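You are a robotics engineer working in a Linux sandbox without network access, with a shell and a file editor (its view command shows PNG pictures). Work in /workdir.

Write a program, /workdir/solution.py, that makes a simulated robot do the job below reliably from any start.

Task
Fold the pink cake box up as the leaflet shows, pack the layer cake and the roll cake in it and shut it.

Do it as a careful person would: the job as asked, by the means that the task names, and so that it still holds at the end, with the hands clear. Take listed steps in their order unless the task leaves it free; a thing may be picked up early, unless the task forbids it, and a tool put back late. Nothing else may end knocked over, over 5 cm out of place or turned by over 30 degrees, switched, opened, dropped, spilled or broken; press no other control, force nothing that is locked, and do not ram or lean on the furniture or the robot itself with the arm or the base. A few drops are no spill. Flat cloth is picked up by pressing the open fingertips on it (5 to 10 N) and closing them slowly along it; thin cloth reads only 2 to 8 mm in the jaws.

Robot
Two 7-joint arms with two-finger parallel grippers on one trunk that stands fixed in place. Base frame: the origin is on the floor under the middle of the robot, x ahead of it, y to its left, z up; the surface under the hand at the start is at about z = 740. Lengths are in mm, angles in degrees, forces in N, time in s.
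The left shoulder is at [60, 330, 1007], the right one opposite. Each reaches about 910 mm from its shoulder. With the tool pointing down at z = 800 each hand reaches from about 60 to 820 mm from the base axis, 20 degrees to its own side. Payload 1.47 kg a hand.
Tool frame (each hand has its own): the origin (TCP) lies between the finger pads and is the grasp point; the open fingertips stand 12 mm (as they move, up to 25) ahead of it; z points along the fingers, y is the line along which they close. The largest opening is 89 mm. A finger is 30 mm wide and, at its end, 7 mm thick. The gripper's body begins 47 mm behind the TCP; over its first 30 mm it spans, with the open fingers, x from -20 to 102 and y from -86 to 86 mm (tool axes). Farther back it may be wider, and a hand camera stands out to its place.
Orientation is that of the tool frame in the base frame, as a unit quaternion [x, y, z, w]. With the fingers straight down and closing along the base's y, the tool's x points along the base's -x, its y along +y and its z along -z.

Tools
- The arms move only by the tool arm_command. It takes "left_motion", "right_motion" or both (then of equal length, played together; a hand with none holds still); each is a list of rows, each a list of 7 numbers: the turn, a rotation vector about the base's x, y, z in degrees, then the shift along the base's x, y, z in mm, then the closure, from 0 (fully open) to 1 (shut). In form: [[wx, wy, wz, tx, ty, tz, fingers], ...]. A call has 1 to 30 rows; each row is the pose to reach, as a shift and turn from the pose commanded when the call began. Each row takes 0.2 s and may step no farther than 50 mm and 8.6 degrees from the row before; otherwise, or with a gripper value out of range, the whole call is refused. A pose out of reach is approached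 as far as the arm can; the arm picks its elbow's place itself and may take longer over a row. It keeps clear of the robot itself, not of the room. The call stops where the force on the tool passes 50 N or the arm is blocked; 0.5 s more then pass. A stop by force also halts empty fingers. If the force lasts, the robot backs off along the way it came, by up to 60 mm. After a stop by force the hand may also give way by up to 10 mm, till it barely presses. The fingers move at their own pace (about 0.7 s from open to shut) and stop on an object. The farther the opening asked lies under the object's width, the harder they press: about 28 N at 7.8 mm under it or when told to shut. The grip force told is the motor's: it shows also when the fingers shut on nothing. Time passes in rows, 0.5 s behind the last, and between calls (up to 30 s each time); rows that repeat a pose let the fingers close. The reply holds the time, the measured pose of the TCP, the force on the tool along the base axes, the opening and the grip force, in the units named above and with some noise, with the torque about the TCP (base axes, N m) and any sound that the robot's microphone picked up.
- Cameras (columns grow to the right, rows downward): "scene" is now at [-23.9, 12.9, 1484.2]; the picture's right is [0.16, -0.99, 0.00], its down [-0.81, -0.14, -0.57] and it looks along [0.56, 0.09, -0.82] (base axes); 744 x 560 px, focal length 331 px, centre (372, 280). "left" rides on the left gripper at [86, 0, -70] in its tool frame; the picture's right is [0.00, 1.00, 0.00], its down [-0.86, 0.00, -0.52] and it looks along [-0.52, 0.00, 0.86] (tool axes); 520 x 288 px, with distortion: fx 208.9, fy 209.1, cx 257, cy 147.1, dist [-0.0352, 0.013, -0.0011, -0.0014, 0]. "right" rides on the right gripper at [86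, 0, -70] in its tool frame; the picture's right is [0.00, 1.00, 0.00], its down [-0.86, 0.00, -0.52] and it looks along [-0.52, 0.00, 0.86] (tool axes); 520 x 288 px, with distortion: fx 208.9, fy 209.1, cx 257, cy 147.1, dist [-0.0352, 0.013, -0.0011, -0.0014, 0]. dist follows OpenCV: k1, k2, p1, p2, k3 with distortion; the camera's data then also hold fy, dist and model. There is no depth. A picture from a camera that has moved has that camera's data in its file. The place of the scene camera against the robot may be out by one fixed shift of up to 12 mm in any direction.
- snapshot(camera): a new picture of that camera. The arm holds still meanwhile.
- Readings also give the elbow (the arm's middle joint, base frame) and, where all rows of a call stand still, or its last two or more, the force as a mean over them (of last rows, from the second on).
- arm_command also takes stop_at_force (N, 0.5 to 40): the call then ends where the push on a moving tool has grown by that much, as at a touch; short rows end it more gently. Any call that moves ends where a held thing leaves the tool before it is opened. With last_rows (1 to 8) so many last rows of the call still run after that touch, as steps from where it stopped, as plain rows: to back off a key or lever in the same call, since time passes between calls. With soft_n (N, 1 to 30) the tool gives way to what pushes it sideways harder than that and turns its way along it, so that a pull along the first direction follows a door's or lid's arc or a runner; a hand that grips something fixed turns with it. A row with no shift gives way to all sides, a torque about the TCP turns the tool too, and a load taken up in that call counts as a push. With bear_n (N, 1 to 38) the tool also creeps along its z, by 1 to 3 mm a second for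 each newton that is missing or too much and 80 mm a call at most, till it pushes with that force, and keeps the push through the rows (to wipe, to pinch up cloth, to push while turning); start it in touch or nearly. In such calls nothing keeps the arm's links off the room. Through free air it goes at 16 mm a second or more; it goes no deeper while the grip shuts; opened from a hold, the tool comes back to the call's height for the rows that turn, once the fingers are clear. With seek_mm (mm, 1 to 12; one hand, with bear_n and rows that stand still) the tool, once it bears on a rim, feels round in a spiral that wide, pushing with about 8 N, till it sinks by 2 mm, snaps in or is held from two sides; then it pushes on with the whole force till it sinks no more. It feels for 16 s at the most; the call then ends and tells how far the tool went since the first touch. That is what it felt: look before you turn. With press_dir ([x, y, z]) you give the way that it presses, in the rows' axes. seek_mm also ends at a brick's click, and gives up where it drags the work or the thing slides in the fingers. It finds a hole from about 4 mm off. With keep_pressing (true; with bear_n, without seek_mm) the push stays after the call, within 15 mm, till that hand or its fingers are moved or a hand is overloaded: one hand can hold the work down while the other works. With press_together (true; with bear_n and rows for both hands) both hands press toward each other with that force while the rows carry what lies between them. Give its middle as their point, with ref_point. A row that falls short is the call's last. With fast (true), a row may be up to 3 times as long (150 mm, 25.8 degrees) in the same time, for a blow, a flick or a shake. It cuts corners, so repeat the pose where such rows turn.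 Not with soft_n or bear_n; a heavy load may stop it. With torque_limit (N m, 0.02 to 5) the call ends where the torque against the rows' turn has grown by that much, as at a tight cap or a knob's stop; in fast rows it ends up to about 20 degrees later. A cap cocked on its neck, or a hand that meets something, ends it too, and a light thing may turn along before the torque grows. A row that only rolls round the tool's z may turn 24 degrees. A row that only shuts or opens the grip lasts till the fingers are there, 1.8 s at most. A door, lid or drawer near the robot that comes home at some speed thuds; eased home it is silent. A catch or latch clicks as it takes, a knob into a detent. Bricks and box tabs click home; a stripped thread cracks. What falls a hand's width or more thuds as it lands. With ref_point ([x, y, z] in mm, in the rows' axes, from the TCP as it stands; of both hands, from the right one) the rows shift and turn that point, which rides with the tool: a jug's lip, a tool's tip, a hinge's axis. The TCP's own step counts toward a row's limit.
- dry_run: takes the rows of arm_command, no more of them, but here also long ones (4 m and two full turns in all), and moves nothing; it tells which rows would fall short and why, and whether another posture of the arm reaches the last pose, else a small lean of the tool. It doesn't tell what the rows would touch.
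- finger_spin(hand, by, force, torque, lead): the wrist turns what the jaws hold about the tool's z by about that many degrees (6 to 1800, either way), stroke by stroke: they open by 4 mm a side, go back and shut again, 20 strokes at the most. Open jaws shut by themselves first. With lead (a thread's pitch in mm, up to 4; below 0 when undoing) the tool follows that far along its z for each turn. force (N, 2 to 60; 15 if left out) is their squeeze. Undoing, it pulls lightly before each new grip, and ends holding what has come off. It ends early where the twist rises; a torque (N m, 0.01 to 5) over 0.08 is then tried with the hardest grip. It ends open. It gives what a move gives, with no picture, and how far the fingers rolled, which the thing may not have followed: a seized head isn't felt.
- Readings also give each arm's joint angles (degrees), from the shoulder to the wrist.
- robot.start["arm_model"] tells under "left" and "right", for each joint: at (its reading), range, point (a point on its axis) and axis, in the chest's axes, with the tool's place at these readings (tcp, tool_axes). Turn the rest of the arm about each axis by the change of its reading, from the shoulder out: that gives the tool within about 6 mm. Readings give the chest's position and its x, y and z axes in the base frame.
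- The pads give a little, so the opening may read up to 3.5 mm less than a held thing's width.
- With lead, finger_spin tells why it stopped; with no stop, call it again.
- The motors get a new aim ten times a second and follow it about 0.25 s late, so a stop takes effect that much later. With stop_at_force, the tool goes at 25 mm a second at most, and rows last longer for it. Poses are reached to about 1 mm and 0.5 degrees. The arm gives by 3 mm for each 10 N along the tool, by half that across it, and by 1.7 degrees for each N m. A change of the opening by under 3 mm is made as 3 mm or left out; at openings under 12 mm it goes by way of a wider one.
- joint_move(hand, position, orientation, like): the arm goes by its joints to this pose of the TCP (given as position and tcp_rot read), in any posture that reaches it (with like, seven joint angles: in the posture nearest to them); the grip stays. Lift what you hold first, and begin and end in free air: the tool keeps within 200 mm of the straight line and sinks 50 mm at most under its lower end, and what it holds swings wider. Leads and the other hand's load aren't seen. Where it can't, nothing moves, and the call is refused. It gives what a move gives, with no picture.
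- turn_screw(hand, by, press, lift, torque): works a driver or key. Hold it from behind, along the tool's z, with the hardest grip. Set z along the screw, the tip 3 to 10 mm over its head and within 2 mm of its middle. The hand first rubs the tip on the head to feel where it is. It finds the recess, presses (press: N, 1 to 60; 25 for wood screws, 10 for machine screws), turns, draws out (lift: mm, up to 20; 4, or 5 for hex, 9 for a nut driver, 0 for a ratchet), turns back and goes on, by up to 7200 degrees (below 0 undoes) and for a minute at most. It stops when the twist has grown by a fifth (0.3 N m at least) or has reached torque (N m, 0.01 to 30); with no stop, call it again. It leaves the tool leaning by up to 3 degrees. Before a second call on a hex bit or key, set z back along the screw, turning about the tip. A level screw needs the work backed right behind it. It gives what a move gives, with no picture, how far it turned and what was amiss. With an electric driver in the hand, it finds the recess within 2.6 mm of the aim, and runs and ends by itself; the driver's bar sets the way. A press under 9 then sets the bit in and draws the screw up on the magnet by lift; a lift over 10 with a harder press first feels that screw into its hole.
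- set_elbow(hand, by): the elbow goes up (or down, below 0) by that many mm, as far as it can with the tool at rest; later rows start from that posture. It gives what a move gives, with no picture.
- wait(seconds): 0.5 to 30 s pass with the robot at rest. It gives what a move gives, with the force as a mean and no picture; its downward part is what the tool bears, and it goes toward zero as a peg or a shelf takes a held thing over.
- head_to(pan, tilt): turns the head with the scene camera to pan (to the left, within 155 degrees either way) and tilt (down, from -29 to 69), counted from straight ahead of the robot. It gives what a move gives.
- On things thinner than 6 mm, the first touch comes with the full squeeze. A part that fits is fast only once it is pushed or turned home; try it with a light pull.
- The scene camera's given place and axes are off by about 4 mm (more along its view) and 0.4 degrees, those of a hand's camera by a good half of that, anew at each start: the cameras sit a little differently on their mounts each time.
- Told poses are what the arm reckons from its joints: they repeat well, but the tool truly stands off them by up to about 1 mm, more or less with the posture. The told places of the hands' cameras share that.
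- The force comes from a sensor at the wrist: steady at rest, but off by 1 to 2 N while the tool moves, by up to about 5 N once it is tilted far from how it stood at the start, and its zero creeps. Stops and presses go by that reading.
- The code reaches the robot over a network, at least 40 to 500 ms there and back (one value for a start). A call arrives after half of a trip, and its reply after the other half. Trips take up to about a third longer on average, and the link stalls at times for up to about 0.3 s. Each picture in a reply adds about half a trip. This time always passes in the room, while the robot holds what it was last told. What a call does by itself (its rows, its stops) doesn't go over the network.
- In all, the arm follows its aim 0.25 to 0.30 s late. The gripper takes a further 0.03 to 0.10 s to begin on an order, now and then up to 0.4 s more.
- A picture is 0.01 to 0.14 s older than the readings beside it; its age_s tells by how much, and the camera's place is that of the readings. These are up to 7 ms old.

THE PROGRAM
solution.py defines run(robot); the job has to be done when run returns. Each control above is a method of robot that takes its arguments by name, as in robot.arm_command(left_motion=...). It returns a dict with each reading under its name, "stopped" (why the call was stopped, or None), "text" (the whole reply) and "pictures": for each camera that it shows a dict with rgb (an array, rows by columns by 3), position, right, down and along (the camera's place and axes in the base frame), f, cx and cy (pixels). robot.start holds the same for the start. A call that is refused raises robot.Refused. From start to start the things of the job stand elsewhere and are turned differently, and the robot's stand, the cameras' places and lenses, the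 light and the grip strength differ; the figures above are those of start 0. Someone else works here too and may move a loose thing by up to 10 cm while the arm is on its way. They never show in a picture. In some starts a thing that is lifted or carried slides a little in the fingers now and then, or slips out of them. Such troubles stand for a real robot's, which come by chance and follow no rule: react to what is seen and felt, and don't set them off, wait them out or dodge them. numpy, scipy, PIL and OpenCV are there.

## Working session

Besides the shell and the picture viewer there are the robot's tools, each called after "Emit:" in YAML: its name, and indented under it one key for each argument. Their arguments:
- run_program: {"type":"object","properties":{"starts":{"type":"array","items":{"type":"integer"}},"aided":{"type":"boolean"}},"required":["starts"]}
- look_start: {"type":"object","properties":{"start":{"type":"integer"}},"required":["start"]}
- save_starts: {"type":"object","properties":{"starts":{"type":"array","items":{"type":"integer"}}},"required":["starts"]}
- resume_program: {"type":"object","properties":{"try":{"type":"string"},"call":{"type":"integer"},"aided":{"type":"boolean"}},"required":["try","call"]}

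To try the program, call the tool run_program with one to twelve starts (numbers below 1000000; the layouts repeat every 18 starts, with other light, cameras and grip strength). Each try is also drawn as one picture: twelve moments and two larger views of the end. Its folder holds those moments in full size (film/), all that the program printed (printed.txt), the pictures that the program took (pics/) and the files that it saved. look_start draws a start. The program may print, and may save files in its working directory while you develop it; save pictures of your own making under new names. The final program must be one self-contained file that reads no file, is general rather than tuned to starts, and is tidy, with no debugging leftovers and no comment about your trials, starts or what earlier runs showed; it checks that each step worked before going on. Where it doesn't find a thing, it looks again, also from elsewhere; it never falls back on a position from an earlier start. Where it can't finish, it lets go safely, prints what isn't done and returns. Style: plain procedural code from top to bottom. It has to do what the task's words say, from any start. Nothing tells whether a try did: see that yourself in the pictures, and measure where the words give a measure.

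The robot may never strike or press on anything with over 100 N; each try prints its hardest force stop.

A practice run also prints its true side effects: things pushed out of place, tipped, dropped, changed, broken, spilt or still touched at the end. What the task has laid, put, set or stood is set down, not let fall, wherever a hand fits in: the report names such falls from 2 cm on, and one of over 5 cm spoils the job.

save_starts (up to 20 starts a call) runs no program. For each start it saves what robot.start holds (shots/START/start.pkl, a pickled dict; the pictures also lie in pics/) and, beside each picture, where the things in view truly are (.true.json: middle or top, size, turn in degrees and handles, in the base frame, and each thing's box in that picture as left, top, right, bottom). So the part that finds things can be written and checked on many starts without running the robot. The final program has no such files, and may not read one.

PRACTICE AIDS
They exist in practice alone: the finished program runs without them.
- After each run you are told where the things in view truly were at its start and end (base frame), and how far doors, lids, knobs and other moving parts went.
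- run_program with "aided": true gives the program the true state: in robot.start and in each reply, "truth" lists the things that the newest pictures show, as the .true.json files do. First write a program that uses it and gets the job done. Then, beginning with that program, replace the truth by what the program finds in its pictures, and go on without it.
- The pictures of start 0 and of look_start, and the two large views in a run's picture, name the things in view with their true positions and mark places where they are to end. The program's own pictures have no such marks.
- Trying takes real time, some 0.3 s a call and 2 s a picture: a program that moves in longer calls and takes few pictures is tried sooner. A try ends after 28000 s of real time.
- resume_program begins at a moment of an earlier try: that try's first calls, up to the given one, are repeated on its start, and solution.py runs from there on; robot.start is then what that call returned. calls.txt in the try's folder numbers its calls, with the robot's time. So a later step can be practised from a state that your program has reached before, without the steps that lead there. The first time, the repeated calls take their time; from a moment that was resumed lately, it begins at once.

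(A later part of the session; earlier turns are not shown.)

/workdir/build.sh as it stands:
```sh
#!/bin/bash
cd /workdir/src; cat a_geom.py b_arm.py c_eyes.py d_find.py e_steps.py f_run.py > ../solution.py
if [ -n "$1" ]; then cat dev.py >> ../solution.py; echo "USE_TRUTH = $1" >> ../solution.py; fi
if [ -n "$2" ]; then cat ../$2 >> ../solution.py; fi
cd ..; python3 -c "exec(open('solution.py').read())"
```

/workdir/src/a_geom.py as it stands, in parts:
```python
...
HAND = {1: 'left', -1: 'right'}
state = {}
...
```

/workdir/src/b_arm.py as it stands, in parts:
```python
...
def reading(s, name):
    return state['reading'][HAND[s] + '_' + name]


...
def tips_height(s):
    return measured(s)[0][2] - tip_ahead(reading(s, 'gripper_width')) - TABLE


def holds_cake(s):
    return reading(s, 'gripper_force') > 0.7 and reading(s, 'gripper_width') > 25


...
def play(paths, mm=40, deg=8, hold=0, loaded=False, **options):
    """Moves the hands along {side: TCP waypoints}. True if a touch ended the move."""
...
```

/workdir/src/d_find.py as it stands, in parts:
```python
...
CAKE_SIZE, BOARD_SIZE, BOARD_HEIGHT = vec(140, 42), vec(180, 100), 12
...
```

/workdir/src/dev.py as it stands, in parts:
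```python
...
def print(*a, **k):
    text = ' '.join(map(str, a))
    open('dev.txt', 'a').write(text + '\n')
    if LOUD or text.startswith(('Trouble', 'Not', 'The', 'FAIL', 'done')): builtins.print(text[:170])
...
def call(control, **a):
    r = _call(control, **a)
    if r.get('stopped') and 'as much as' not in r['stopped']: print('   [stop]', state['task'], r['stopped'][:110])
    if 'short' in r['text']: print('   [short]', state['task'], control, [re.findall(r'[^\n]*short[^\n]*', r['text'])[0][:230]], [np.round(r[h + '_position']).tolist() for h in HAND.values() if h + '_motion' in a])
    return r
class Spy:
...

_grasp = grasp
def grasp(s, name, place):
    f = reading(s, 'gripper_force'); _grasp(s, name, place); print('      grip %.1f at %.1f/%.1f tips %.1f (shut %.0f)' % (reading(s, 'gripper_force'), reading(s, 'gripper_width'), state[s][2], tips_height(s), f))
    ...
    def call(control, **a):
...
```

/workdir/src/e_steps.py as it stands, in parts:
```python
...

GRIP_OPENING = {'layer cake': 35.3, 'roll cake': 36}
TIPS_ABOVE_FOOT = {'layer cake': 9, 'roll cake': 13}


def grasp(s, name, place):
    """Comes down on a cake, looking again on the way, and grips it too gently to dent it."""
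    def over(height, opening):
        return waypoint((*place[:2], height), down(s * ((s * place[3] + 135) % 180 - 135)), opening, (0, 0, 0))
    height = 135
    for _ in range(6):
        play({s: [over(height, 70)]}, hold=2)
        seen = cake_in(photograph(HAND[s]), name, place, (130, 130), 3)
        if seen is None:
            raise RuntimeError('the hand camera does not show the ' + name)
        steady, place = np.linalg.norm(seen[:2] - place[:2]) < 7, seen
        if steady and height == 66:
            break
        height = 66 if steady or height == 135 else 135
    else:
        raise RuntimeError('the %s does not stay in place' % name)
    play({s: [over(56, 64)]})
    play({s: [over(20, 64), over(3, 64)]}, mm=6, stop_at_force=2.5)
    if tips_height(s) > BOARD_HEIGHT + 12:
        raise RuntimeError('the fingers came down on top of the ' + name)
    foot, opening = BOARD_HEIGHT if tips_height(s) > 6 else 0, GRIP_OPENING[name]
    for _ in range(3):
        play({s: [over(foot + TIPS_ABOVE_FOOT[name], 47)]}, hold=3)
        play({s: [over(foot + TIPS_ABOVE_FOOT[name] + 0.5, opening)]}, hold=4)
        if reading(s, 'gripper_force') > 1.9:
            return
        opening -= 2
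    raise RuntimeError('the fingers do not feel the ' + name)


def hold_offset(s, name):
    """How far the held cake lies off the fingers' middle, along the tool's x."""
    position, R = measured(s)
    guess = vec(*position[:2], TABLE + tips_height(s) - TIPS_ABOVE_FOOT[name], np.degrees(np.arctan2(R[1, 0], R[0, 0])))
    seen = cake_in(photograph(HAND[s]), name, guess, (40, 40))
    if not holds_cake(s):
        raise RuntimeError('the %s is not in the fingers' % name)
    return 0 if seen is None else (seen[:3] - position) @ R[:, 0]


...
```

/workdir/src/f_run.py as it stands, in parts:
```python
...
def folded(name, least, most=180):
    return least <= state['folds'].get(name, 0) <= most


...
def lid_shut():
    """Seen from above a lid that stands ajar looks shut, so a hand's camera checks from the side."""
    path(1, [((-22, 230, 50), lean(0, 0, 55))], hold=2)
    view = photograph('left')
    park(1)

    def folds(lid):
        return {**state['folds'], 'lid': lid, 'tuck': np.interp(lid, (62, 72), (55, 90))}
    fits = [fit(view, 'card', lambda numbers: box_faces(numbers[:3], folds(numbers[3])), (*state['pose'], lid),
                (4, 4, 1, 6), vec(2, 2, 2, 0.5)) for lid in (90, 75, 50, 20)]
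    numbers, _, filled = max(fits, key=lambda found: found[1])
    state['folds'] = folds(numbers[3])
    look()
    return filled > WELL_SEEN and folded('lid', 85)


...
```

Emit:
run_program:
  starts: [6,11,1]
  aided: true

```text
start 6: the program ran to its end; ended at 514 s after 291 calls; force stops 0; side effects: layer cake broken; roll cake broken; picture: runs/108_start6/film.png
truly, at the start (base frame, mm): pink cake box middle [547.0, 90.0, 741.0], turned -106.0 degrees; layer cake middle [638.0, 435.0, 769.0], turned -50.0 degrees; pink cake box inside top [550.0, 88.0, 742.0], turned -106.0 degrees; roll cake middle [618.0, -220.0, 769.0], turned -93.0 degrees; pink cake box right inner wall middle [495.0, -90.0, 741.0], turned to 0.0 degrees (shut 90.0, open 0.0); pink cake box right wall top middle [503.0, -61.0, 741.0], turned to 0.0 degrees (shut 90.0, open 0.0); pink cake box left front ear middle [493.0, 232.0, 741.0], turned to -0.0 degrees (shut 90.0, open 0.0); pink cake box right outer wall middle [512.0, -31.0, 741.0], turned to 0.0 degrees (shut 90.0, open 0.0); pink cake box right front ear middle [425.0, -2.0, 741.0], turned to -0.0 degrees (shut 90.0, open 0.0); pink cake box left inner wall middle [598.0, 269.0, 741.0], turned to 0.0 degrees (shut 90.0, open 0.0); pink cake box left wall top middle [590.0, 240.0, 741.0], turned to 0.0 degrees (shut 90.0, open 0.0); pink cake box left outer wall middle [581.0, 210.0, 741.0], turned to 0.0 degrees (shut 90.0, open 0.0); red work board middle [618.0, -220.0, 746.0], turned -93.0 degrees; pink cake box right back ear middle [600.0, -53.0, 741.0], turned to 0.0 degrees (shut 90.0, open 0.0); black work board middle [638.0, 435.0, 746.0], turned -50.0 degrees; pink cake box front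 wall middle [458.0, 115.0, 741.0], turned to 0.0 degrees (shut 90.0, open 0.0)
truly, at the end (base frame, mm): pink cake box front wall middle [458.0, 115.0, 741.0], turned to 0.0 degrees (shut 90.0, open 0.0)
truly, parts that move: pink cake box right inner wall turns from 90 (shut) to 0 (open) degrees: 0 at the start, 0 to 0 on the way, 0 at the end; pink cake box right wall top turns from 90 (shut) to 0 (open) degrees: 0 at the start, 0 to 0 on the way, 0 at the end; pink cake box left front ear turns from 90 (shut) to 0 (open) degrees: -0 at the start, -0 to -0 on the way, -0 at the end; pink cake box right outer wall turns from 90 (shut) to 0 (open) degrees: 0 at the start, 0 to 0 on the way, 0 at the end; pink cake box right front ear turns from 90 (shut) to 0 (open) degrees: -0 at the start, -0 to -0 on the way, -0 at the end; pink cake box left inner wall turns from 90 (shut) to 0 (open) degrees: 0 at the start, 0 to 0 on the way, 0 at the end; pink cake box left wall top turns from 90 (shut) to 0 (open) degrees: 0 at the start, 0 to 0 on the way, 0 at the end; pink cake box left outer wall turns from 90 (shut) to 0 (open) degrees: 0 at the start, 0 to 0 on the way, 0 at the end
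layer centred SSo.o.So. off3 .o.o.o..o near oo..o.oo. far o.oo..o.. yaw6 .o..oS.So off9 .So....SS F 0.0
roll  centred ......o.. off3 SSo...oo. near .o.oS.o.. far o..o..o.. yaw6 ...oo...o off9 oSo....oo F 1.4
The box is folded, packed and shut.

start 11: the program ran to its end; ended at 435 s after 291 calls; force stops 0; side effects: layer cake broken; picture: runs/108_start11/film.png
truly, at the start (base frame, mm): pink cake box middle [448.0, -61.0, 741.0], turned -58.0 degrees; layer cake middle [550.0, 293.0, 769.0], turned 99.0 degrees; pink cake box inside top [451.0, -59.0, 742.0], turned -58.0 degrees; roll cake middle [561.0, -373.0, 769.0], turned 14.0 degrees; pink cake box left back ear middle [461.0, 91.0, 741.0], turned to 0.0 degrees (shut 90.0, open 0.0); pink cake box left lid wing middle [548.0, 131.0, 741.0], turned to 0.0 degrees (shut 90.0, open 0.0); pink cake box left outer wall middle [382.0, 45.0, 741.0], turned to 0.0 degrees (shut 90.0, open 0.0); pink cake box right front ear middle [435.0, -212.0, 741.0], turned to -0.0 degrees (shut 90.0, open 0.0); pink cake box left wall top middle [365.0, 72.0, 741.0], turned to 0.0 degrees (shut 90.0, open 0.0); pink cake box back wall middle [526.0, -12.0, 741.0], turned to -0.0 degrees (shut 90.0, open 0.0); pink cake box left inner wall middle [349.0, 98.0, 741.0], turned to 0.0 degrees (shut 90.0, open 0.0); pink cake box lid middle [604.0, 37.0, 741.0], turned to 0.0 degrees (shut 90.0, open 0.0); pink cake box right inner wall middle [547.0, -219.0, 741.0], turned to 0.0 degrees (shut 90.0, open 0.0); pink cake box right wall top middle [530.0, -193.0, 741.0], turned to 0.0 degrees (shut 90.0, open 0.0); pink cake box right outer wall middle [514.0, -167.0, 741.0], turned to 0.0 degrees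 (shut 90.0, open 0.0); red work board middle [561.0, -373.0, 746.0], turned 14.0 degrees
truly, at the end (base frame, mm): pink cake box middle [448.0, -61.0, 741.0], turned -58.0 degrees; pink cake box right front ear middle [435.0, -212.0, 741.0], turned to -0.0 degrees (shut 90.0, open 0.0); pink cake box front wall middle [369.0, -109.0, 741.0], turned to 0.0 degrees (shut 90.0, open 0.0); pink cake box left inner wall middle [349.0, 98.0, 741.0], turned to 0.0 degrees (shut 90.0, open 0.0)
truly, parts that move: pink cake box left back ear turns from 90 (shut) to 0 (open) degrees: 0 at the start, 0 to 0 on the way, 0 at the end; pink cake box left lid wing turns from 90 (shut) to 0 (open) degrees: 0 at the start, 0 to 0 on the way, 0 at the end; pink cake box left outer wall turns from 90 (shut) to 0 (open) degrees: 0 at the start, 0 to 0 on the way, 0 at the end; pink cake box right front ear turns from 90 (shut) to 0 (open) degrees: -0 at the start, -0 to -0 on the way, -0 at the end; pink cake box left wall top turns from 90 (shut) to 0 (open) degrees: 0 at the start, 0 to 0 on the way, 0 at the end; pink cake box back wall turns from 90 (shut) to 0 (open) degrees: -0 at the start, -0 to -0 on the way, -0 at the end; pink cake box left inner wall turns from 90 (shut) to 0 (open) degrees: 0 at the start, 0 to 0 on the way, 0 at the end; pink cake box lid turns from 90 (shut) to 0 (open) degrees: 0 at the start, 0 to 0 on the way, 0 at the end
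layer centred .oSo.o... off3 S..Sooo.. near .S.....oo far oS.o.o... yaw6 o...S.o.. off9 SSS....So F 1.0
roll  centred .o.oo..So off3 SoooSoooS near .oooo.oS. far .ooSooo.. yaw6 o.ooSoSSo off9 ...oSS.So F 0.5
The box is folded, packed and shut.

start 1: the program ran to its end; ended at 453 s after 291 calls; force stops 0; side effects: none; picture: runs/108_start1/film.png
truly, at the start (base frame, mm): pink cake box middle [550.0, -13.0, 741.0], turned -92.0 degrees; layer cake middle [731.0, 365.0, 769.0], turned -19.0 degrees; pink cake box inside top [554.0, -13.0, 742.0], turned -92.0 degrees; roll cake middle [679.0, -310.0, 769.0], turned -159.0 degrees
truly, at the end (base frame, mm): 
truly, parts that move: pink cake box left front ear turns from 90 (shut) to 0 (open) degrees: -0 at the start, -0 to -0 on the way, -0 at the end; pink cake box left inner wall turns from 90 (shut) to 0 (open) degrees: 0 at the start, 0 to 0 on the way, 0 at the end; pink cake box right inner wall turns from 90 (shut) to 0 (open) degrees: 0 at the start, 0 to 0 on the way, 0 at the end; pink cake box right front ear turns from 90 (shut) to 0 (open) degrees: -0 at the start, -0 to -0 on the way, -0 at the end; pink cake box right wall top turns from 90 (shut) to 0 (open) degrees: 0 at the start, 0 to 0 on the way, 0 at the end; pink cake box left back ear turns from 90 (shut) to 0 (open) degrees: 0 at the start, 0 to 0 on the way, 0 at the end; pink cake box left lid wing turns from 90 (shut) to 0 (open) degrees: 0 at the start, 0 to 0 on the way, 0 at the end; pink cake box left wall top turns from 90 (shut) to 0 (open) degrees: 0 at the start, 0 to 0 on the way, 0 at the end
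layer centred ......... off3 ......... near S........ far ......S.. yaw6 S........ off9 ......... F 2.9
roll  centred ....o.So. off3 .SSS..S.. near .S...oo.S far .SSSS.... yaw6 .......SS off9 .SS.S..S. F 0.9
The box is folded, packed and shut.
```

```bash
cd /workdir; python3 - <<'EOF'
import re
p='src/e_steps.py'; t=open(p).read()
t=t.replace('''GRIP_OPENING = {'layer cake': 35.3, 'roll cake': 36}
TIPS_ABOVE_FOOT = {'layer cake': 9, 'roll cake': 13}


def grasp''','''GRIP_NEEDED = {'layer cake': 2.1, 'roll cake': 1.4}
TIPS_ABOVE_FOOT = {'layer cake': 6, 'roll cake': 11}


def squeeze(s, name):
    """Grips a cake between the open fingers without crushing it.

    The jaws' drive may press on past the opening asked. So the cake gets light squeezes first, and one that the drive
    has deepened enough is kept. Only a drive that keeps to the opening asked is told to grip firmly.
    """
    position, R, _ = state[s]
    light = CAKE_SIZE[1] - 4.4
    for last in [False] * 7 + [True]:
        play({s: [(position, R, 47)]}, hold=2)
        play({s: [(position, R, light - 5 * last)]}, hold=6)
        force, deepened = grip_force(s), reading(s, 'gripper_width') < light - 0.5
        if deepened and force > GRIP_NEEDED[name]:
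            return
        if force < (GRIP_NEEDED[name] - 0.2 if deepened else 0.6):
            light -= 1
    raise RuntimeError('the fingers do not feel the ' + name)


def grasp''')
t=t.replace('''"""Comes down on a cake, looking again on the way, and grips it too gently to dent it."""''','''"""Comes down on a cake, looking again on the way, and grips it."""''')
a=t.index("    foot, opening = BOARD_HEIGHT if"); b=t.index("def hold_offset")
t=t[:a]+'''    foot = BOARD_HEIGHT if tips_height(s) > 6 else 0
    play({s: [over(foot + TIPS_ABOVE_FOOT[name], 47)]})
    squeeze(s, name)


'''+t[b:]
open(p,'w').write(t)
p='src/b_arm.py'; t=open(p).read()
t=t.replace('''def holds_cake(s):
    return reading(s, 'gripper_force') > 0.7 and reading(s, 'gripper_width') > 25
''','''def grip_force(s):
    return np.mean([call('wait', seconds=0.5)[HAND[s] + '_gripper_force'] for _ in range(3)])


def holds_cake(s):
    return reading(s, 'gripper_width') > 20 and grip_force(s) > 0.6
''')
open(p,'w').write(t)
p='src/f_run.py'; t=open(p).read()
t=t.replace("folded('lid', 85)","folded('lid', 89)")
open(p,'w').write(t)
p='src/dev.py'; t=open(p).read()
t=t.replace('''_grasp = grasp
''','''_gf = grip_force
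def grip_force(s):
    f = _gf(s); print('        F %.1f at %.1f/%.1f' % (f, reading(s, 'gripper_width'), state[s][2])); return f
_grasp = grasp
''')
open(p,'w').write(t)
EOF
./build.sh False; grep -n "wall\|ears\|front ear" runs/083_start10/dev.txt runs/083_start15/dev.txt runs/083_start16/dev.txt runs/083_start3/dev.txt | cut -c1-210
```

```text
runs/083_start10/dev.txt:11: 252 fold the left ears [420.  -2.   0.] err [-1.4  0.9 -0.1] LFE=94/92 LBE=90/90 back=nan/62 front=nan/68
runs/083_start10/dev.txt:12:      front ear by hand 92
runs/083_start10/dev.txt:14:      front ear by hand 92
runs/083_start10/dev.txt:16: 384 fold the left wall [420.  -1.  -1.] err [-1.5  0.2  0.8] LO=90/89 LT=75/90 LI=104/90 LFE=90/90 LBE=90/90 back=nan/90
runs/083_start15/dev.txt:11: 253 fold the left ears [357.  -7.   1.] err [ 0.6  2.7 -0.2] LFE=92/92 LBE=91/90 back=nan/61 front=nan/66
runs/083_start15/dev.txt:12:      front ear by hand 92
runs/083_start15/dev.txt:14:      front ear by hand 92
runs/083_start15/dev.txt:16: 386 fold the left wall [359.  -5.   0.] err [-0.1  2.4  0.2] LO=51/53 LT=54/29 LI=59/80 LFE=90/90 LBE=89/90 back=nan/80
runs/083_start15/dev.txt:17: 467 fold the left wall [359.  -3.   0.] err [-0.5  2.1  0.4] LO=90/89 LT=73/90 LI=106/90 LFE=90/90 LBE=90/90 back=nan/92
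runs/083_start16/dev.txt:12: 261 fold the left ears [421.   0.   0.] err [ 2.3  3.1 -0.1] LFE=92/92 LBE=91/90 back=nan/63 front=nan/60
runs/083_start16/dev.txt:13:      front ear by hand 92
runs/083_start16/dev.txt:15:      front ear by hand 54
runs/083_start16/dev.txt:17:      front ear by hand 53
runs/083_start16/dev.txt:19:      front ear by hand 54
runs/083_start16/dev.txt:20:Not done: could not fold the right ears (it did not work in 3 tries); the steps after it are left undone.
runs/083_start3/dev.txt:13: 283 fold the left ears [422.   3.   0.] err [-0.2 -0.9  0.6] LFE=94/92 LBE=94/96 back=nan/60 front=nan/68
runs/083_start3/dev.txt:14:      front ear by hand 92
runs/083_start3/dev.txt:16:      front ear by hand 92
runs/083_start3/dev.txt:18: 416 fold the left wall [422.  -1.   0.] err [-1.2 -1.7  1.3] LO=90/88 LT=90/90 LI=90/90 LFE=90/90 LBE=90/90 back=nan/88
```

```bash
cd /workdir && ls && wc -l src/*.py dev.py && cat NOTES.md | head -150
```

```text
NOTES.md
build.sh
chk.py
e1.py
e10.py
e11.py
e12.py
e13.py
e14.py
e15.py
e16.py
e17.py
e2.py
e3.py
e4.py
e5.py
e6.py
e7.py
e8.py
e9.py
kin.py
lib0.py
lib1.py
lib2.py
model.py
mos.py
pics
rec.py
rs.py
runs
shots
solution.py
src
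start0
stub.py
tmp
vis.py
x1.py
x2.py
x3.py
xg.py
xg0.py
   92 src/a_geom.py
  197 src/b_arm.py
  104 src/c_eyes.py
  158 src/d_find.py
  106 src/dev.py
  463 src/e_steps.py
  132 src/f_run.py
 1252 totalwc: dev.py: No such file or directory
```

```bash
cd /workdir && cat src/a_geom.py src/b_arm.py
```

```text
"""Folds a roll-end cake box from its flat blank, packs two cakes in it and shuts it.

Places on the box are given in its own frame: u toward the lid, v to the left, h up from
the table, with the origin under the middle of its base. A side s is +1 (left) or -1 (right).
"""
import re

import cv2
import numpy as np
from scipy.spatial.transform import Rotation

TABLE = 740.0
HAND = {1: 'left', -1: 'right'}
state = {}


def vec(*numbers):
    return np.array(numbers, float)


def unit(v):
    return np.asarray(v, float) / np.linalg.norm(v)


def rot(axis, degrees):
    return cv2.Rodrigues(unit(axis) * np.radians(degrees))[0]


def turn(degrees):
    return rot((0, 0, 1), degrees)


def cos_sin(degrees):
    return np.cos(np.radians(degrees)), np.sin(np.radians(degrees))


# ---------------------------------------------------------------- the blank

def both_sides(half):
    return np.vstack([half, half[::-1] * (1, -1)])


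def blank_panels():
    """Name: (parent, point on the crease, crease direction, outline in the flat blank)."""
    panels = {
        'base': (None, None, None, both_sides(vec((-63.6, 95.8), (63.6, 95.8)))),
        'front': ('base', (-63.6, 0), (0, 1),
                  both_sides(vec((-63.6, 93.4), (-121.5, 93.4), (-121.5, 10), (-114, 7), (-111.5, 0)))),
        'back': ('base', (63.6, 0), (0, -1), both_sides(vec((63.6, 93.4), (121.5, 93.4)))),
        'lid': ('back', (121.5, 0), (0, -1), both_sides(vec((121.5, 87.5), (245.7, 87.5)))),
        'tuck': ('lid', (245.7, 0), (0, -1), both_sides(vec((245.7, 84), (280, 84), (293, 77), (299, 62)))),
    }
    ear = vec((65, 93.4), (66, 150), (70, 153.5), (104, 153.5), (118, 128), (120.5, 93.4))
    wing = vec((123, 87.5), (129, 105), (143, 119), (160, 130), (176, 137.5), (224, 137.5), (242, 87.5))
    for s, side in HAND.items():
        for name, parent, v, outline in (
                ('front ear', 'front', 93.4, ear * (-1, 1)),
                ('back ear', 'back', 93.4, ear),
                ('wing', 'lid', 87.5, wing),
                ('outer', 'base', 95.8, vec((-64.5, 95.8), (-64.5, 153.8), (64.5, 153.8), (64.5, 95.8))),
                ('top', side + ' outer', 153.8, vec((-61, 153.8), (-61, 158.6), (61, 158.6), (61, 153.8))),
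                ('inner', side + ' top', 158.6, vec((-61, 158.6), (-58.5, 215.5), (58.5, 215.5), (61, 158.6)))):
            panels[side + ' ' + name] = (parent, (0, s * v), (s, 0), outline * (1, s))
    return panels


PANELS = blank_panels()


def panel_frames(folds):
    """Turn and shift of each panel in the box frame, for these fold angles."""
    frames = {'base': (np.eye(3), vec(0, 0, 1))}
    for name, (parent, point, axis, _) in PANELS.items():
        if parent and folds.get(name):
            R0, t0 = frames[parent]
            R, p = rot((*axis, 0), folds[name]), vec(*point, 0)
            frames[name] = (R0 @ R, t0 + R0 @ (p - R @ p))
        elif parent:
            frames[name] = frames[parent]
    return frames


def on_panel(name, folds, u, v):
    """Where a point of the flat blank lies once folded, and the axes of its panel."""
    R, t = panel_frames(folds)[name]
    return R @ vec(u, v, 0) + t, R


def box_faces(pose, folds):
    """The panels' outlines in the base frame, for a box at pose (x, y, yaw)."""
    B, centre = turn(pose[2]), vec(pose[0], pose[1], TABLE)
    return [PANELS[name][3] @ (B @ R)[:, :2].T + (B @ t + centre) for name, (R, t) in panel_frames(folds).items()]


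# ---------------------------------------------------------------- the arms

JOINT_POINTS = vec((0, 0, 0), (0, 0, 0), (0, 0, 293), (52.5, 0, 293), (-25, 0, 635.5), (-25, 0, 635.5), (-101, 0, 732.5))
JOINT_RANGE = vec((-172, -113, -172, 0, -172, -92, -172), (172, 115, 172, 178, 172, 175, 172))


def call(control, **arguments):
    state['reading'] = getattr(state['robot'], control)(**arguments)
    return state['reading']


def reading(s, name):
    return state['reading'][HAND[s] + '_' + name]


def measured(s):
    return vec(*reading(s, 'position')), Rotation.from_quat(reading(s, 'tcp_rot')).as_matrix()


def resync(s):
    state[s] = (*measured(s), state[s][2])


def tip_ahead(opening):
    """How far the fingertips stand ahead of the TCP."""
    return np.sqrt(55 ** 2 - (opening / 2 - 9) ** 2) - 29.84


def tips_height(s):
    return measured(s)[0][2] - tip_ahead(reading(s, 'gripper_width')) - TABLE


def grip_force(s):
    return np.mean([call('wait', seconds=0.5)[HAND[s] + '_gripper_force'] for _ in range(3)])


def holds_cake(s):
    return reading(s, 'gripper_width') > 20 and grip_force(s) > 0.6


def down(yaw=0, pitch=0, roll=0):
    """Tool pointing down with its x toward yaw, then pitched and rolled about its own axes."""
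    return turn(yaw) @ np.diag((1., -1, -1)) @ rot((0, 1, 0), pitch) @ rot((1, 0, 0), roll)


def lean(yaw, toward_u=0, toward_v=0):
    """Tool pointing down with its x toward yaw, its body leaning by these angles."""
    slope = np.tan(np.radians((toward_u, toward_v)))
    tilt = np.degrees(np.arctan(np.hypot(*slope)))
    return rot((-slope[1], slope[0], 0), tilt) @ down(yaw) if tilt else down(yaw)


def waypoint(tip, R, opening=0, pose=None):
    """TCP pose that brings the middle of the fingertips to a place in the box frame."""
    x, y, yaw = state['pose'] if pose is None else pose
    R = turn(yaw) @ R
    return vec(x, y, TABLE) + turn(yaw) @ vec(*tip) - R[:, 2] * tip_ahead(opening), R, opening


def rotation_between(first, second):
    return Rotation.from_matrix(second @ first.T).as_rotvec()


def rows_through(paths, mm, deg):
    """Cuts the hands' paths into rows of at most mm and deg, in step with each other."""
    rows, last = [], {s: state[s] for s in paths}
    for goals in zip(*paths.values()):
        goals = dict(zip(paths, goals))
        turns = {s: rotation_between(last[s][1], goals[s][1]) for s in paths}
        count = int(np.ceil(max(max(np.linalg.norm(goals[s][0] - last[s][0]) / mm,
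                                    np.degrees(np.linalg.norm(turns[s])) / deg, 0.5) for s in paths) - 1e-6))
        for t in np.arange(1, count + 1) / count:
            rows.append({s: (last[s][0] + t * (goals[s][0] - last[s][0]),
                             Rotation.from_rotvec(t * turns[s]).as_matrix() @ last[s][1], goals[s][2]) for s in paths})
        last = goals
    return rows


def play(paths, mm=40, deg=8, hold=0, loaded=False, **options):
    """Moves the hands along {side: TCP waypoints}. True if a touch ended the move."""
    rows = rows_through(paths, mm, deg)
    rows += rows[-1:] * hold
    while rows:
        part, rows = rows[:30], rows[30:]
        motions = {HAND[s] + '_motion': [
            [*np.degrees(rotation_between(state[s][1], row[s][1])).tolist(),
             *(row[s][0] - state[s][0]).tolist(), float(1 - row[s][2] / 89)] for row in part] for s in paths}
        stopped = call('arm_command', **motions, **options)['stopped']
        state.update(part[-1])
        if not stopped and all(np.linalg.norm(measured(s)[0] - state[s][0]) < 12 for s in paths):
            continue
        for s in paths:
            resync(s)
        if stopped and 'as much as was asked' in stopped:
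            return True
        if 'left the tool' not in (stopped or '') or (loaded and not any(map(holds_cake, paths))):
            raise RuntimeError(stopped or 'a hand fell short of its pose')
        # Fingers that slide off a flap, or a soft grip that wavers, also count as a thing leaving the tool: carry on.
        rest = part[int(re.search(r'row (\d+)', stopped).group(1)) - 1:] + rows
        rows = rows_through({s: [row[s] for row in rest] for s in paths}, mm, deg)
    return False


def path(s, poses, **options):
    """Moves one hand along (fingertips, tool axes[, opening]) poses in the box frame."""
    return play({s: [waypoint(*pose) for pose in poses]}, **options)


def shift(s, offset, opening=None, **options):
    position, R = measured(s)
    return play({s: [(position + offset, R, state[s][2] if opening is None else opening)]}, **options)


def forward(s, angles):
    """The TCP's pose and the joints' points and axes for these joint angles."""
    R, t, points, axes = np.eye(3), vec(60, 330 * s, 1007), [], []
    for i, point in enumerate(JOINT_POINTS):
        axis = vec(0, 1, 0) if i % 2 else vec(0, 0, -s)
        points.append(R @ point + t)
        axes.append(R @ axis)
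        step = rot(axis, angles[i])
        t, R = R @ (point - step @ point) + t, R @ step
    return R @ vec(-101, 0, 882.3) + t, R @ np.diag((-1., -1, 1)), np.array(points), np.array(axes)


def posture(s, position, R):
    """Elbow-up joint angles for a pose, as far from the twisting joints' limits as can be."""
    found = []
    for wrist in (0, 110, -110):
        angles = vec(-s * np.degrees(np.arctan2(position[1] - 330 * s, position[0] - 60)), 10, 0, 110, 0, 60, wrist)
        for n in range(80):
            tcp, axes_now, points, axes = forward(s, angles)
            error = np.r_[(position - tcp) / 300, rotation_between(axes_now, R)]
            J = np.vstack([np.cross(axes, tcp - points).T / 300, axes.T])
            inverse = J.T @ np.linalg.inv(J @ J.T + 1e-3 * np.eye(6))
            relax = -np.radians(angles) * vec(0, 0, 0.2, 0, 0.06, 0, 0.02) * (n < 70)
            step = inverse @ (error - J @ relax) + relax
            angles = np.clip(angles + np.degrees(step / max(1, np.abs(step).max() / 0.4)), *JOINT_RANGE)
        found.append((3e4 * np.linalg.norm(error) + np.abs(angles) @ vec(0, 0, 1, 0, 0.5, 0, 0.3), angles.tolist()))
    return min(found)[1]


def swing(s, goal):
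    """Goes through free air by the joints, which also brings the arm into a good posture."""
    position, R, _ = goal
    call('joint_move', hand=HAND[s], position=position.tolist(),
         orientation=Rotation.from_matrix(R).as_quat().tolist(), like=posture(s, position, R))
    resync(s)


def park_pose(s):
    x, y, _ = state['pose']
    return waypoint((max(x - 20, 310), y + s * 250, 170), down(), 0, (0, 0, 0))


def park(*sides):
    play({s: [park_pose(s)] for s in sides})


def aside_pose(s):
    return vec(310, s * 440, 1000), down(), 0


def stand_aside():
    """Takes both hands out of the scene camera's view of the table."""
    for s in HAND:
        if np.linalg.norm(measured(s)[0] - aside_pose(s)[0]) > 10:
            swing(s, aside_pose(s))


def press(s, u, v, R, opening, depth):
    """Feels for the card from above and then bears on it by sinking that much deeper."""
    path(s, [((u, v, 14), R, opening)])
    if not path(s, [((u, v, -6), R, opening)], stop_at_force=3):
        raise RuntimeError('nothing was felt under the fingertips')
    shift(s, vec(0, 0, -depth), mm=5)


def retreat():
    """Lets go of whatever the hands hold and takes them out of the way."""
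    def back_off(s):
        resync(s)
        if state[s][0][2] < TABLE + 200:
            if reading(s, 'gripper_width') > 0.8:
                shift(s, vec(0, 0, 0), max(45, min(state[s][2] + 12, 89)), hold=4)
            shift(s, -60 * measured(s)[1][:, 2], mm=20)
            shift(s, vec(0, 0, max(0, TABLE + 240 - measured(s)[0][2])))
        shift(s, vec(0, 0, 0), 0)

    for move in (back_off, lambda s: swing(s, aside_pose(s))):
        for s in sorted(HAND, key=lambda s: -s * measured(s)[0][1]):
            try:
                move(s)
            except (RuntimeError, state['robot'].Refused) as trouble:
                print('The', HAND[s], 'hand could not move away freely:', trouble)
```

```bash
cd /workdir && cat src/c_eyes.py src/d_find.py
```

```text
# ---------------------------------------------------------------- seeing

FINE = 3
WOOD = vec(0.26, -0.36)


def wood_hue(hues):
    wood = WOOD
    for _ in range(4):
        alike = hues[np.linalg.norm(hues - wood, axis=2) < 0.17]
        wood = np.median(alike, axis=0) if len(alike) > 400 else wood
    return wood


def develop(picture, woods):
    """A picture freed of distortion, with how much each pixel looks like each thing (-1 to 1).

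    The table's hue in all pictures of this camera so far (woods) tells its colour cast.
    """
    K = vec((picture['f'], 0, picture['cx']), (0, picture.get('fy', picture['f']), picture['cy']), (0, 0, 1))
    rgb = cv2.undistort(picture['rgb'], K, vec(*picture.get('dist', (0, 0, 0, 0, 0))))
    light = np.log(cv2.GaussianBlur(rgb.astype(np.float32), (0, 0), 0.8) + 4)
    hues = light[..., ::2] - light[..., 1:2]
    woods.append(wood_hue(hues[::3, ::3]))
    red, blue = np.moveaxis(np.float32(hues + WOOD - np.median(woods, axis=0)), 2, 0)
    lit = (light[..., 0] - 3.8) / 0.3
    likeness = {
        'card': [(blue + 0.13) / 0.2, (red + 0.6 * blue - 0.12) / 0.1, (0.55 - red + blue) / 0.2, (0.68 - red) / 0.15, lit],
        'wood': [(red - blue - 0.24) / 0.12, lit + 1],
        'layer cake': [(red + blue - 0.78) / 0.25, (blue - 0.04) / 0.1],
        'roll cake': [(-red - 0.6 * blue - 0.24) / 0.12, (-0.25 - blue) / 0.15]}
    view = {name: np.clip(np.min(tests, axis=0), -1, 1) for name, tests in likeness.items()}
    for name in CAKE_HEIGHT:
        # A cake tells neither for nor against the box, nor glare for or against a cake.
        view['card'] = np.maximum(view['card'], np.minimum(view[name], 0))
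        view[name] = np.maximum(view[name], np.clip((light[..., 1] - 4.85) / 0.2, -1, 0))
    view.update(K=K, eye=vec(*picture['position']), axes=np.column_stack([picture['right'], picture['down'], picture['along']]))
    return view


def project(view, points):
    local = (points - view['eye']) @ view['axes']
    return (local[..., :2] / np.maximum(local[..., 2:], 10)) @ view['K'][:2, :2] + view['K'][:2, 2]


def sample(view, thing, points):
    pixels = project(view, points).astype(np.float32)
    return cv2.remap(view[thing], pixels[..., 0], pixels[..., 1], cv2.INTER_LINEAR, borderValue=0)


def cover_counter(view, thing, faces):
    """A function that sums the likeness under the silhouette of faces near the given ones."""
    pixels = project(view, np.vstack(faces))
    size = view[thing].shape[::-1]
    low = np.clip(pixels.min(0) - 45, 0, np.subtract(size, 2)).astype(int)
    high = np.clip(pixels.max(0) + 45, low + 2, size).astype(int)
    patch = cv2.resize(view[thing][low[1]:high[1], low[0]:high[0]], None, fx=FINE, fy=FINE)
    ends = np.cumsum([len(face) for face in faces])[:-1]

    def cover(faces):
        corners = (project(view, np.vstack(faces)) - low + 0.5) * FINE - 0.5
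        mask = np.zeros(patch.shape, np.uint8)
        for outline in np.split(np.int32(np.round(np.clip(corners, -2e4, 2e4) * 16)), ends):
            cv2.fillPoly(mask, [outline], 1, shift=4)
        count = cv2.countNonZero(mask)
        return cv2.mean(patch, mask)[0] * count / FINE ** 2, count / FINE ** 2
    return cover


def climb(worth, start, steps, halvings=5):
    """Pattern search for the highest worth, along single and paired directions."""
    best, top = vec(*start), worth(vec(*start))
    single = np.diag(vec(*steps))
    paired = [single[i] + s * single[j] for i in range(min(3, len(best))) for j in range(i + 1, len(best)) for s in (1, -1)]
    for scale in 0.5 ** np.arange(halvings + 1):
        for sweep in range(12):
            before = top
            for direction in list(single) + (paired if sweep else []):
                for sign in (scale, -scale):
                    while (value := worth(best + sign * direction)) > top:
                        best, top = best + sign * direction, value
            if sweep and top - before < 0.5:
                break
    return best


def fit(view, thing, shape, start, steps, pull=0):
    """Fits shape(numbers) to the view; also tells the likeness under its silhouette, summed and as a mean."""
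    cover = cover_counter(view, thing, shape(vec(*start)))
    best = climb(lambda numbers: cover(shape(numbers))[0] - np.sum(pull * np.abs(numbers - start)), start, steps)
    worth, pixels = cover(shape(best))
    return best, worth, worth / max(pixels, 1)


def search(view, thing, spots, guess, span, swing_by):
    """The (x, y, yaw) near a guess at which most of these spots have the thing's colour."""
    shifts = np.mgrid[-span[0]:span[0] + 1:8, -span[1]:span[1] + 1:8, 0:1].reshape(3, -1).T + vec(*guess[:2], 0)
    found = []
    for yaw in guess[2] + np.arange(-swing_by, swing_by + 1, 6):
        worth = sample(view, thing, shifts[:, None] + spots @ turn(yaw).T).sum(1)
        found.append((worth.max(), *shifts[worth.argmax(), :2], yaw))
    return vec(*max(found)[1:])


# ---------------------------------------------------------------- finding things

CAKE_HEIGHT = {'layer cake': 34, 'roll cake': 35}
CAKE_SIZE, BOARD_SIZE, BOARD_HEIGHT = vec(140, 42), vec(180, 100), 12
WELL_SEEN = 0.2


def photograph(camera):
    view = develop(state['robot'].snapshot(camera=camera)['pictures'][camera], state['woods'].setdefault(camera, []))
    if camera == 'scene':
        correct(view, state['correction'])
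    else:
        for thing in ('card', 'wood'):
            view[thing][165:, 225:295] = view[thing][225:, 190:330] = view[thing][250:] = 0
    return view


def correct(view, correction):
    view['eye'], view['axes'] = view['eye'] + correction[:3], turn(correction[3]) @ view['axes']
    return view


def card_spots(folds):
    return np.vstack([face + k * (face.mean(0) - face) for face in box_faces((0, 0, 0), folds) for k in (0.15, 0.5)])


def box_in(view, expected, span=120, swing_by=30):
    """The box's pose and folds in a view, and how well it fills its silhouette.

    The named folds are tried both as expected and as they were before; the latter must fit clearly better to win.
    """
    names = list(expected)

    def folds(angles):
        return {**state['folds'], **dict(zip(names, angles))}

    def best_fit(angles):
        poses = [search(view, 'card', card_spots(folds(angles)), state['pose'], (span, span), swing_by), state['pose']]
        return max((fit(view, 'card', lambda numbers: box_faces(numbers[:3], folds(numbers[3:])), np.r_[pose, angles],
                        [6, 6, 2] + [16] * len(names), vec(0, 0, 0, *[0.2] * len(names))) for pose in poses),
                   key=lambda result: result[1])
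    found = best_fit(list(expected.values()))
    before = best_fit([state['folds'].get(name, 0) for name in names]) if names else found
    numbers, _, filled = before if before[1] > found[1] + 60 else found
    return numbers[:3], folds(numbers[3:]), filled


def look(expected=(), span=120, swing_by=30):
    """Updates the box's pose, and the folds that are expected to have changed."""
    for _ in range(2):
        pose, folds, filled = box_in(photograph('scene'), dict(expected), span, swing_by)
        if filled > WELL_SEEN:
            state['pose'], state['folds'] = pose, folds
            return
        stand_aside()
        span, swing_by = 280, 90
    raise RuntimeError('the box is not to be seen')


def table_edge(view, near):
    """The x of the table's front edge, where the wood ends."""
    xs, ys = np.arange(180, near[0] - 40), near[1] + np.arange(-280, 280, 4)
    points = np.stack(np.broadcast_arrays(xs[:, None], ys, TABLE), -1)
    wood = np.where(sample(view, 'card', points) > -0.5, 0, sample(view, 'wood', points))
    return xs[np.argmin(np.cumsum(wood.sum(1)))] + 3


def survey():
    """Measures the flat blank and the table's edge with a hand camera, and corrects the scene camera by it.

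    Two views from opposite sides cancel the errors of the hand camera's mount.
    """
    s, poses, edges = 1 if state['pose'][1] > 40 else -1, [], []
    above = (*state['pose'][:2], 0)
    for way in (1, -1):
        play({s: [waypoint((30, 0, 240), down(), 0, above), waypoint((30, way * 15, 240), down(90 * way, 6), 0, above)]}, hold=2)
        view = photograph(HAND[s])
        poses.append(box_in(view, {})[0])
        edges.append(table_edge(view, poses[-1]))
    park(s)
    if np.linalg.norm(poses[0] - poses[1]) > 20:
        raise RuntimeError('the two views of the blank disagree')
    # Glare can hide the wood near the edge, which only ever makes the edge seem farther.
    state['pose'], state['edge'] = np.mean(poses, 0), min(np.mean(edges), min(edges) + 4)
    state['correction'] = np.zeros(4)
    view, faces = photograph('scene'), box_faces(state['pose'], {})
    cover = cover_counter(view, 'card', faces)

    def worth(c):
        return cover([(face - view['eye'] - c[:3]) @ turn(c[3]) + view['eye'] for face in faces])[0] - 0.2 * abs(c[2])
    state['correction'] = climb(worth, np.zeros(4), (4, 4, 4, 0.3))


def cake_faces(name, place):
    """The coloured faces of a cake at (x, y, height of its underside, yaw)."""
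    if name == 'layer cake':
        half, section = 67, vec((-19.5, 31), (-19.5, 34), (19.5, 34), (19.5, 31))
    else:
        half, section = 69, vec(*[(21 * c, 17.5 + 17.5 * n) for c, n in map(cos_sin, range(0, 360, 30))])
    ends = [np.c_[np.full(len(section), end), section] @ turn(place[3]).T + place[:3] for end in (-half, half)]
    return ends + [vec(ends[0][i - 1], ends[0][i], ends[1][i], ends[1][i - 1]) for i in range(len(section))]


def cake_in(view, name, guess, span, rise=0):
    """Where the view shows the cake near the guess, or None. With rise, its height is fitted too."""
    spots = np.mgrid[-60:61:20, -12:13:12, 0:1].reshape(3, -1).T + vec(0, 0, guess[2] + CAKE_HEIGHT[name] - 3)
    x, y, yaw = search(view, name, spots, guess[[0, 1, 3]], span, 90)
    place, _, filled = fit(view, name, lambda p: cake_faces(name, p), (x, y, guess[2], yaw), (4, 4, rise, 3))
    return place if filled > WELL_SEEN else None


def find_cake(name):
    """Looks over the whole table with the scene camera, then with the hands' cameras."""
    stand_aside()
    guess = vec(600, 0, TABLE + BOARD_HEIGHT, 0)
    place = cake_in(photograph('scene'), name, guess, (350, 650))
    for s in HAND:
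        if place is None:
            play({s: [(vec(520, s * 400, 1080), down(0, 25), 0)]}, hold=2)
            place = cake_in(photograph(HAND[s]), name, guess, (350, 650))
    if place is None:
        raise RuntimeError('the %s is not to be seen' % name)
    return place


def gap(points, place, size):
    """Least distance from the points to a rectangle at (x, y, height, yaw); below 0 inside it."""
    out = np.abs((points[:, :2] - place[:2]) @ turn(place[3])[:2, :2]) - size / 2
    return np.min(np.linalg.norm(np.maximum(out, 0), axis=1) + np.minimum(out.max(1), 0))


def area(u_from, u_to, v_from, v_to):
    return np.mgrid[u_from:u_to:30j, v_from:v_to:50j].reshape(2, -1).T


BLANK = np.vstack([np.linspace(panel[3][i - 1], panel[3][i], 12) for panel in PANELS.values() for i in range(len(panel[3]))])


def placed(points, pose):
    return points @ turn(pose[2])[:2, :2].T + pose[:2]


def in_box_frame(point):
    return (point[:2] - state['pose'][:2]) @ turn(state['pose'][2])[:2, :2]


def room(pose, card=BLANK, hands=BLANK):
    """How far the card keeps from the boards, and the hands' low reach from the cakes on them."""
    return min(min(gap(placed(card, pose), board, BOARD_SIZE), gap(placed(hands, pose), board, CAKE_SIZE))
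               for board in state['boards'].values())


def roomy_pose(xs, y, leeway, card=BLANK, hands=BLANK):
    """A square pose with room to work in, at the farthest of these x and as near to y as can be."""
    return max((vec(x, y + aside, 0) for x in xs for aside in range(-leeway, leeway + 1, 6)),
               key=lambda pose: min(room(pose, card, hands), 22) + 0.03 * pose[0] - 0.1 * abs(pose[1] - y))
```

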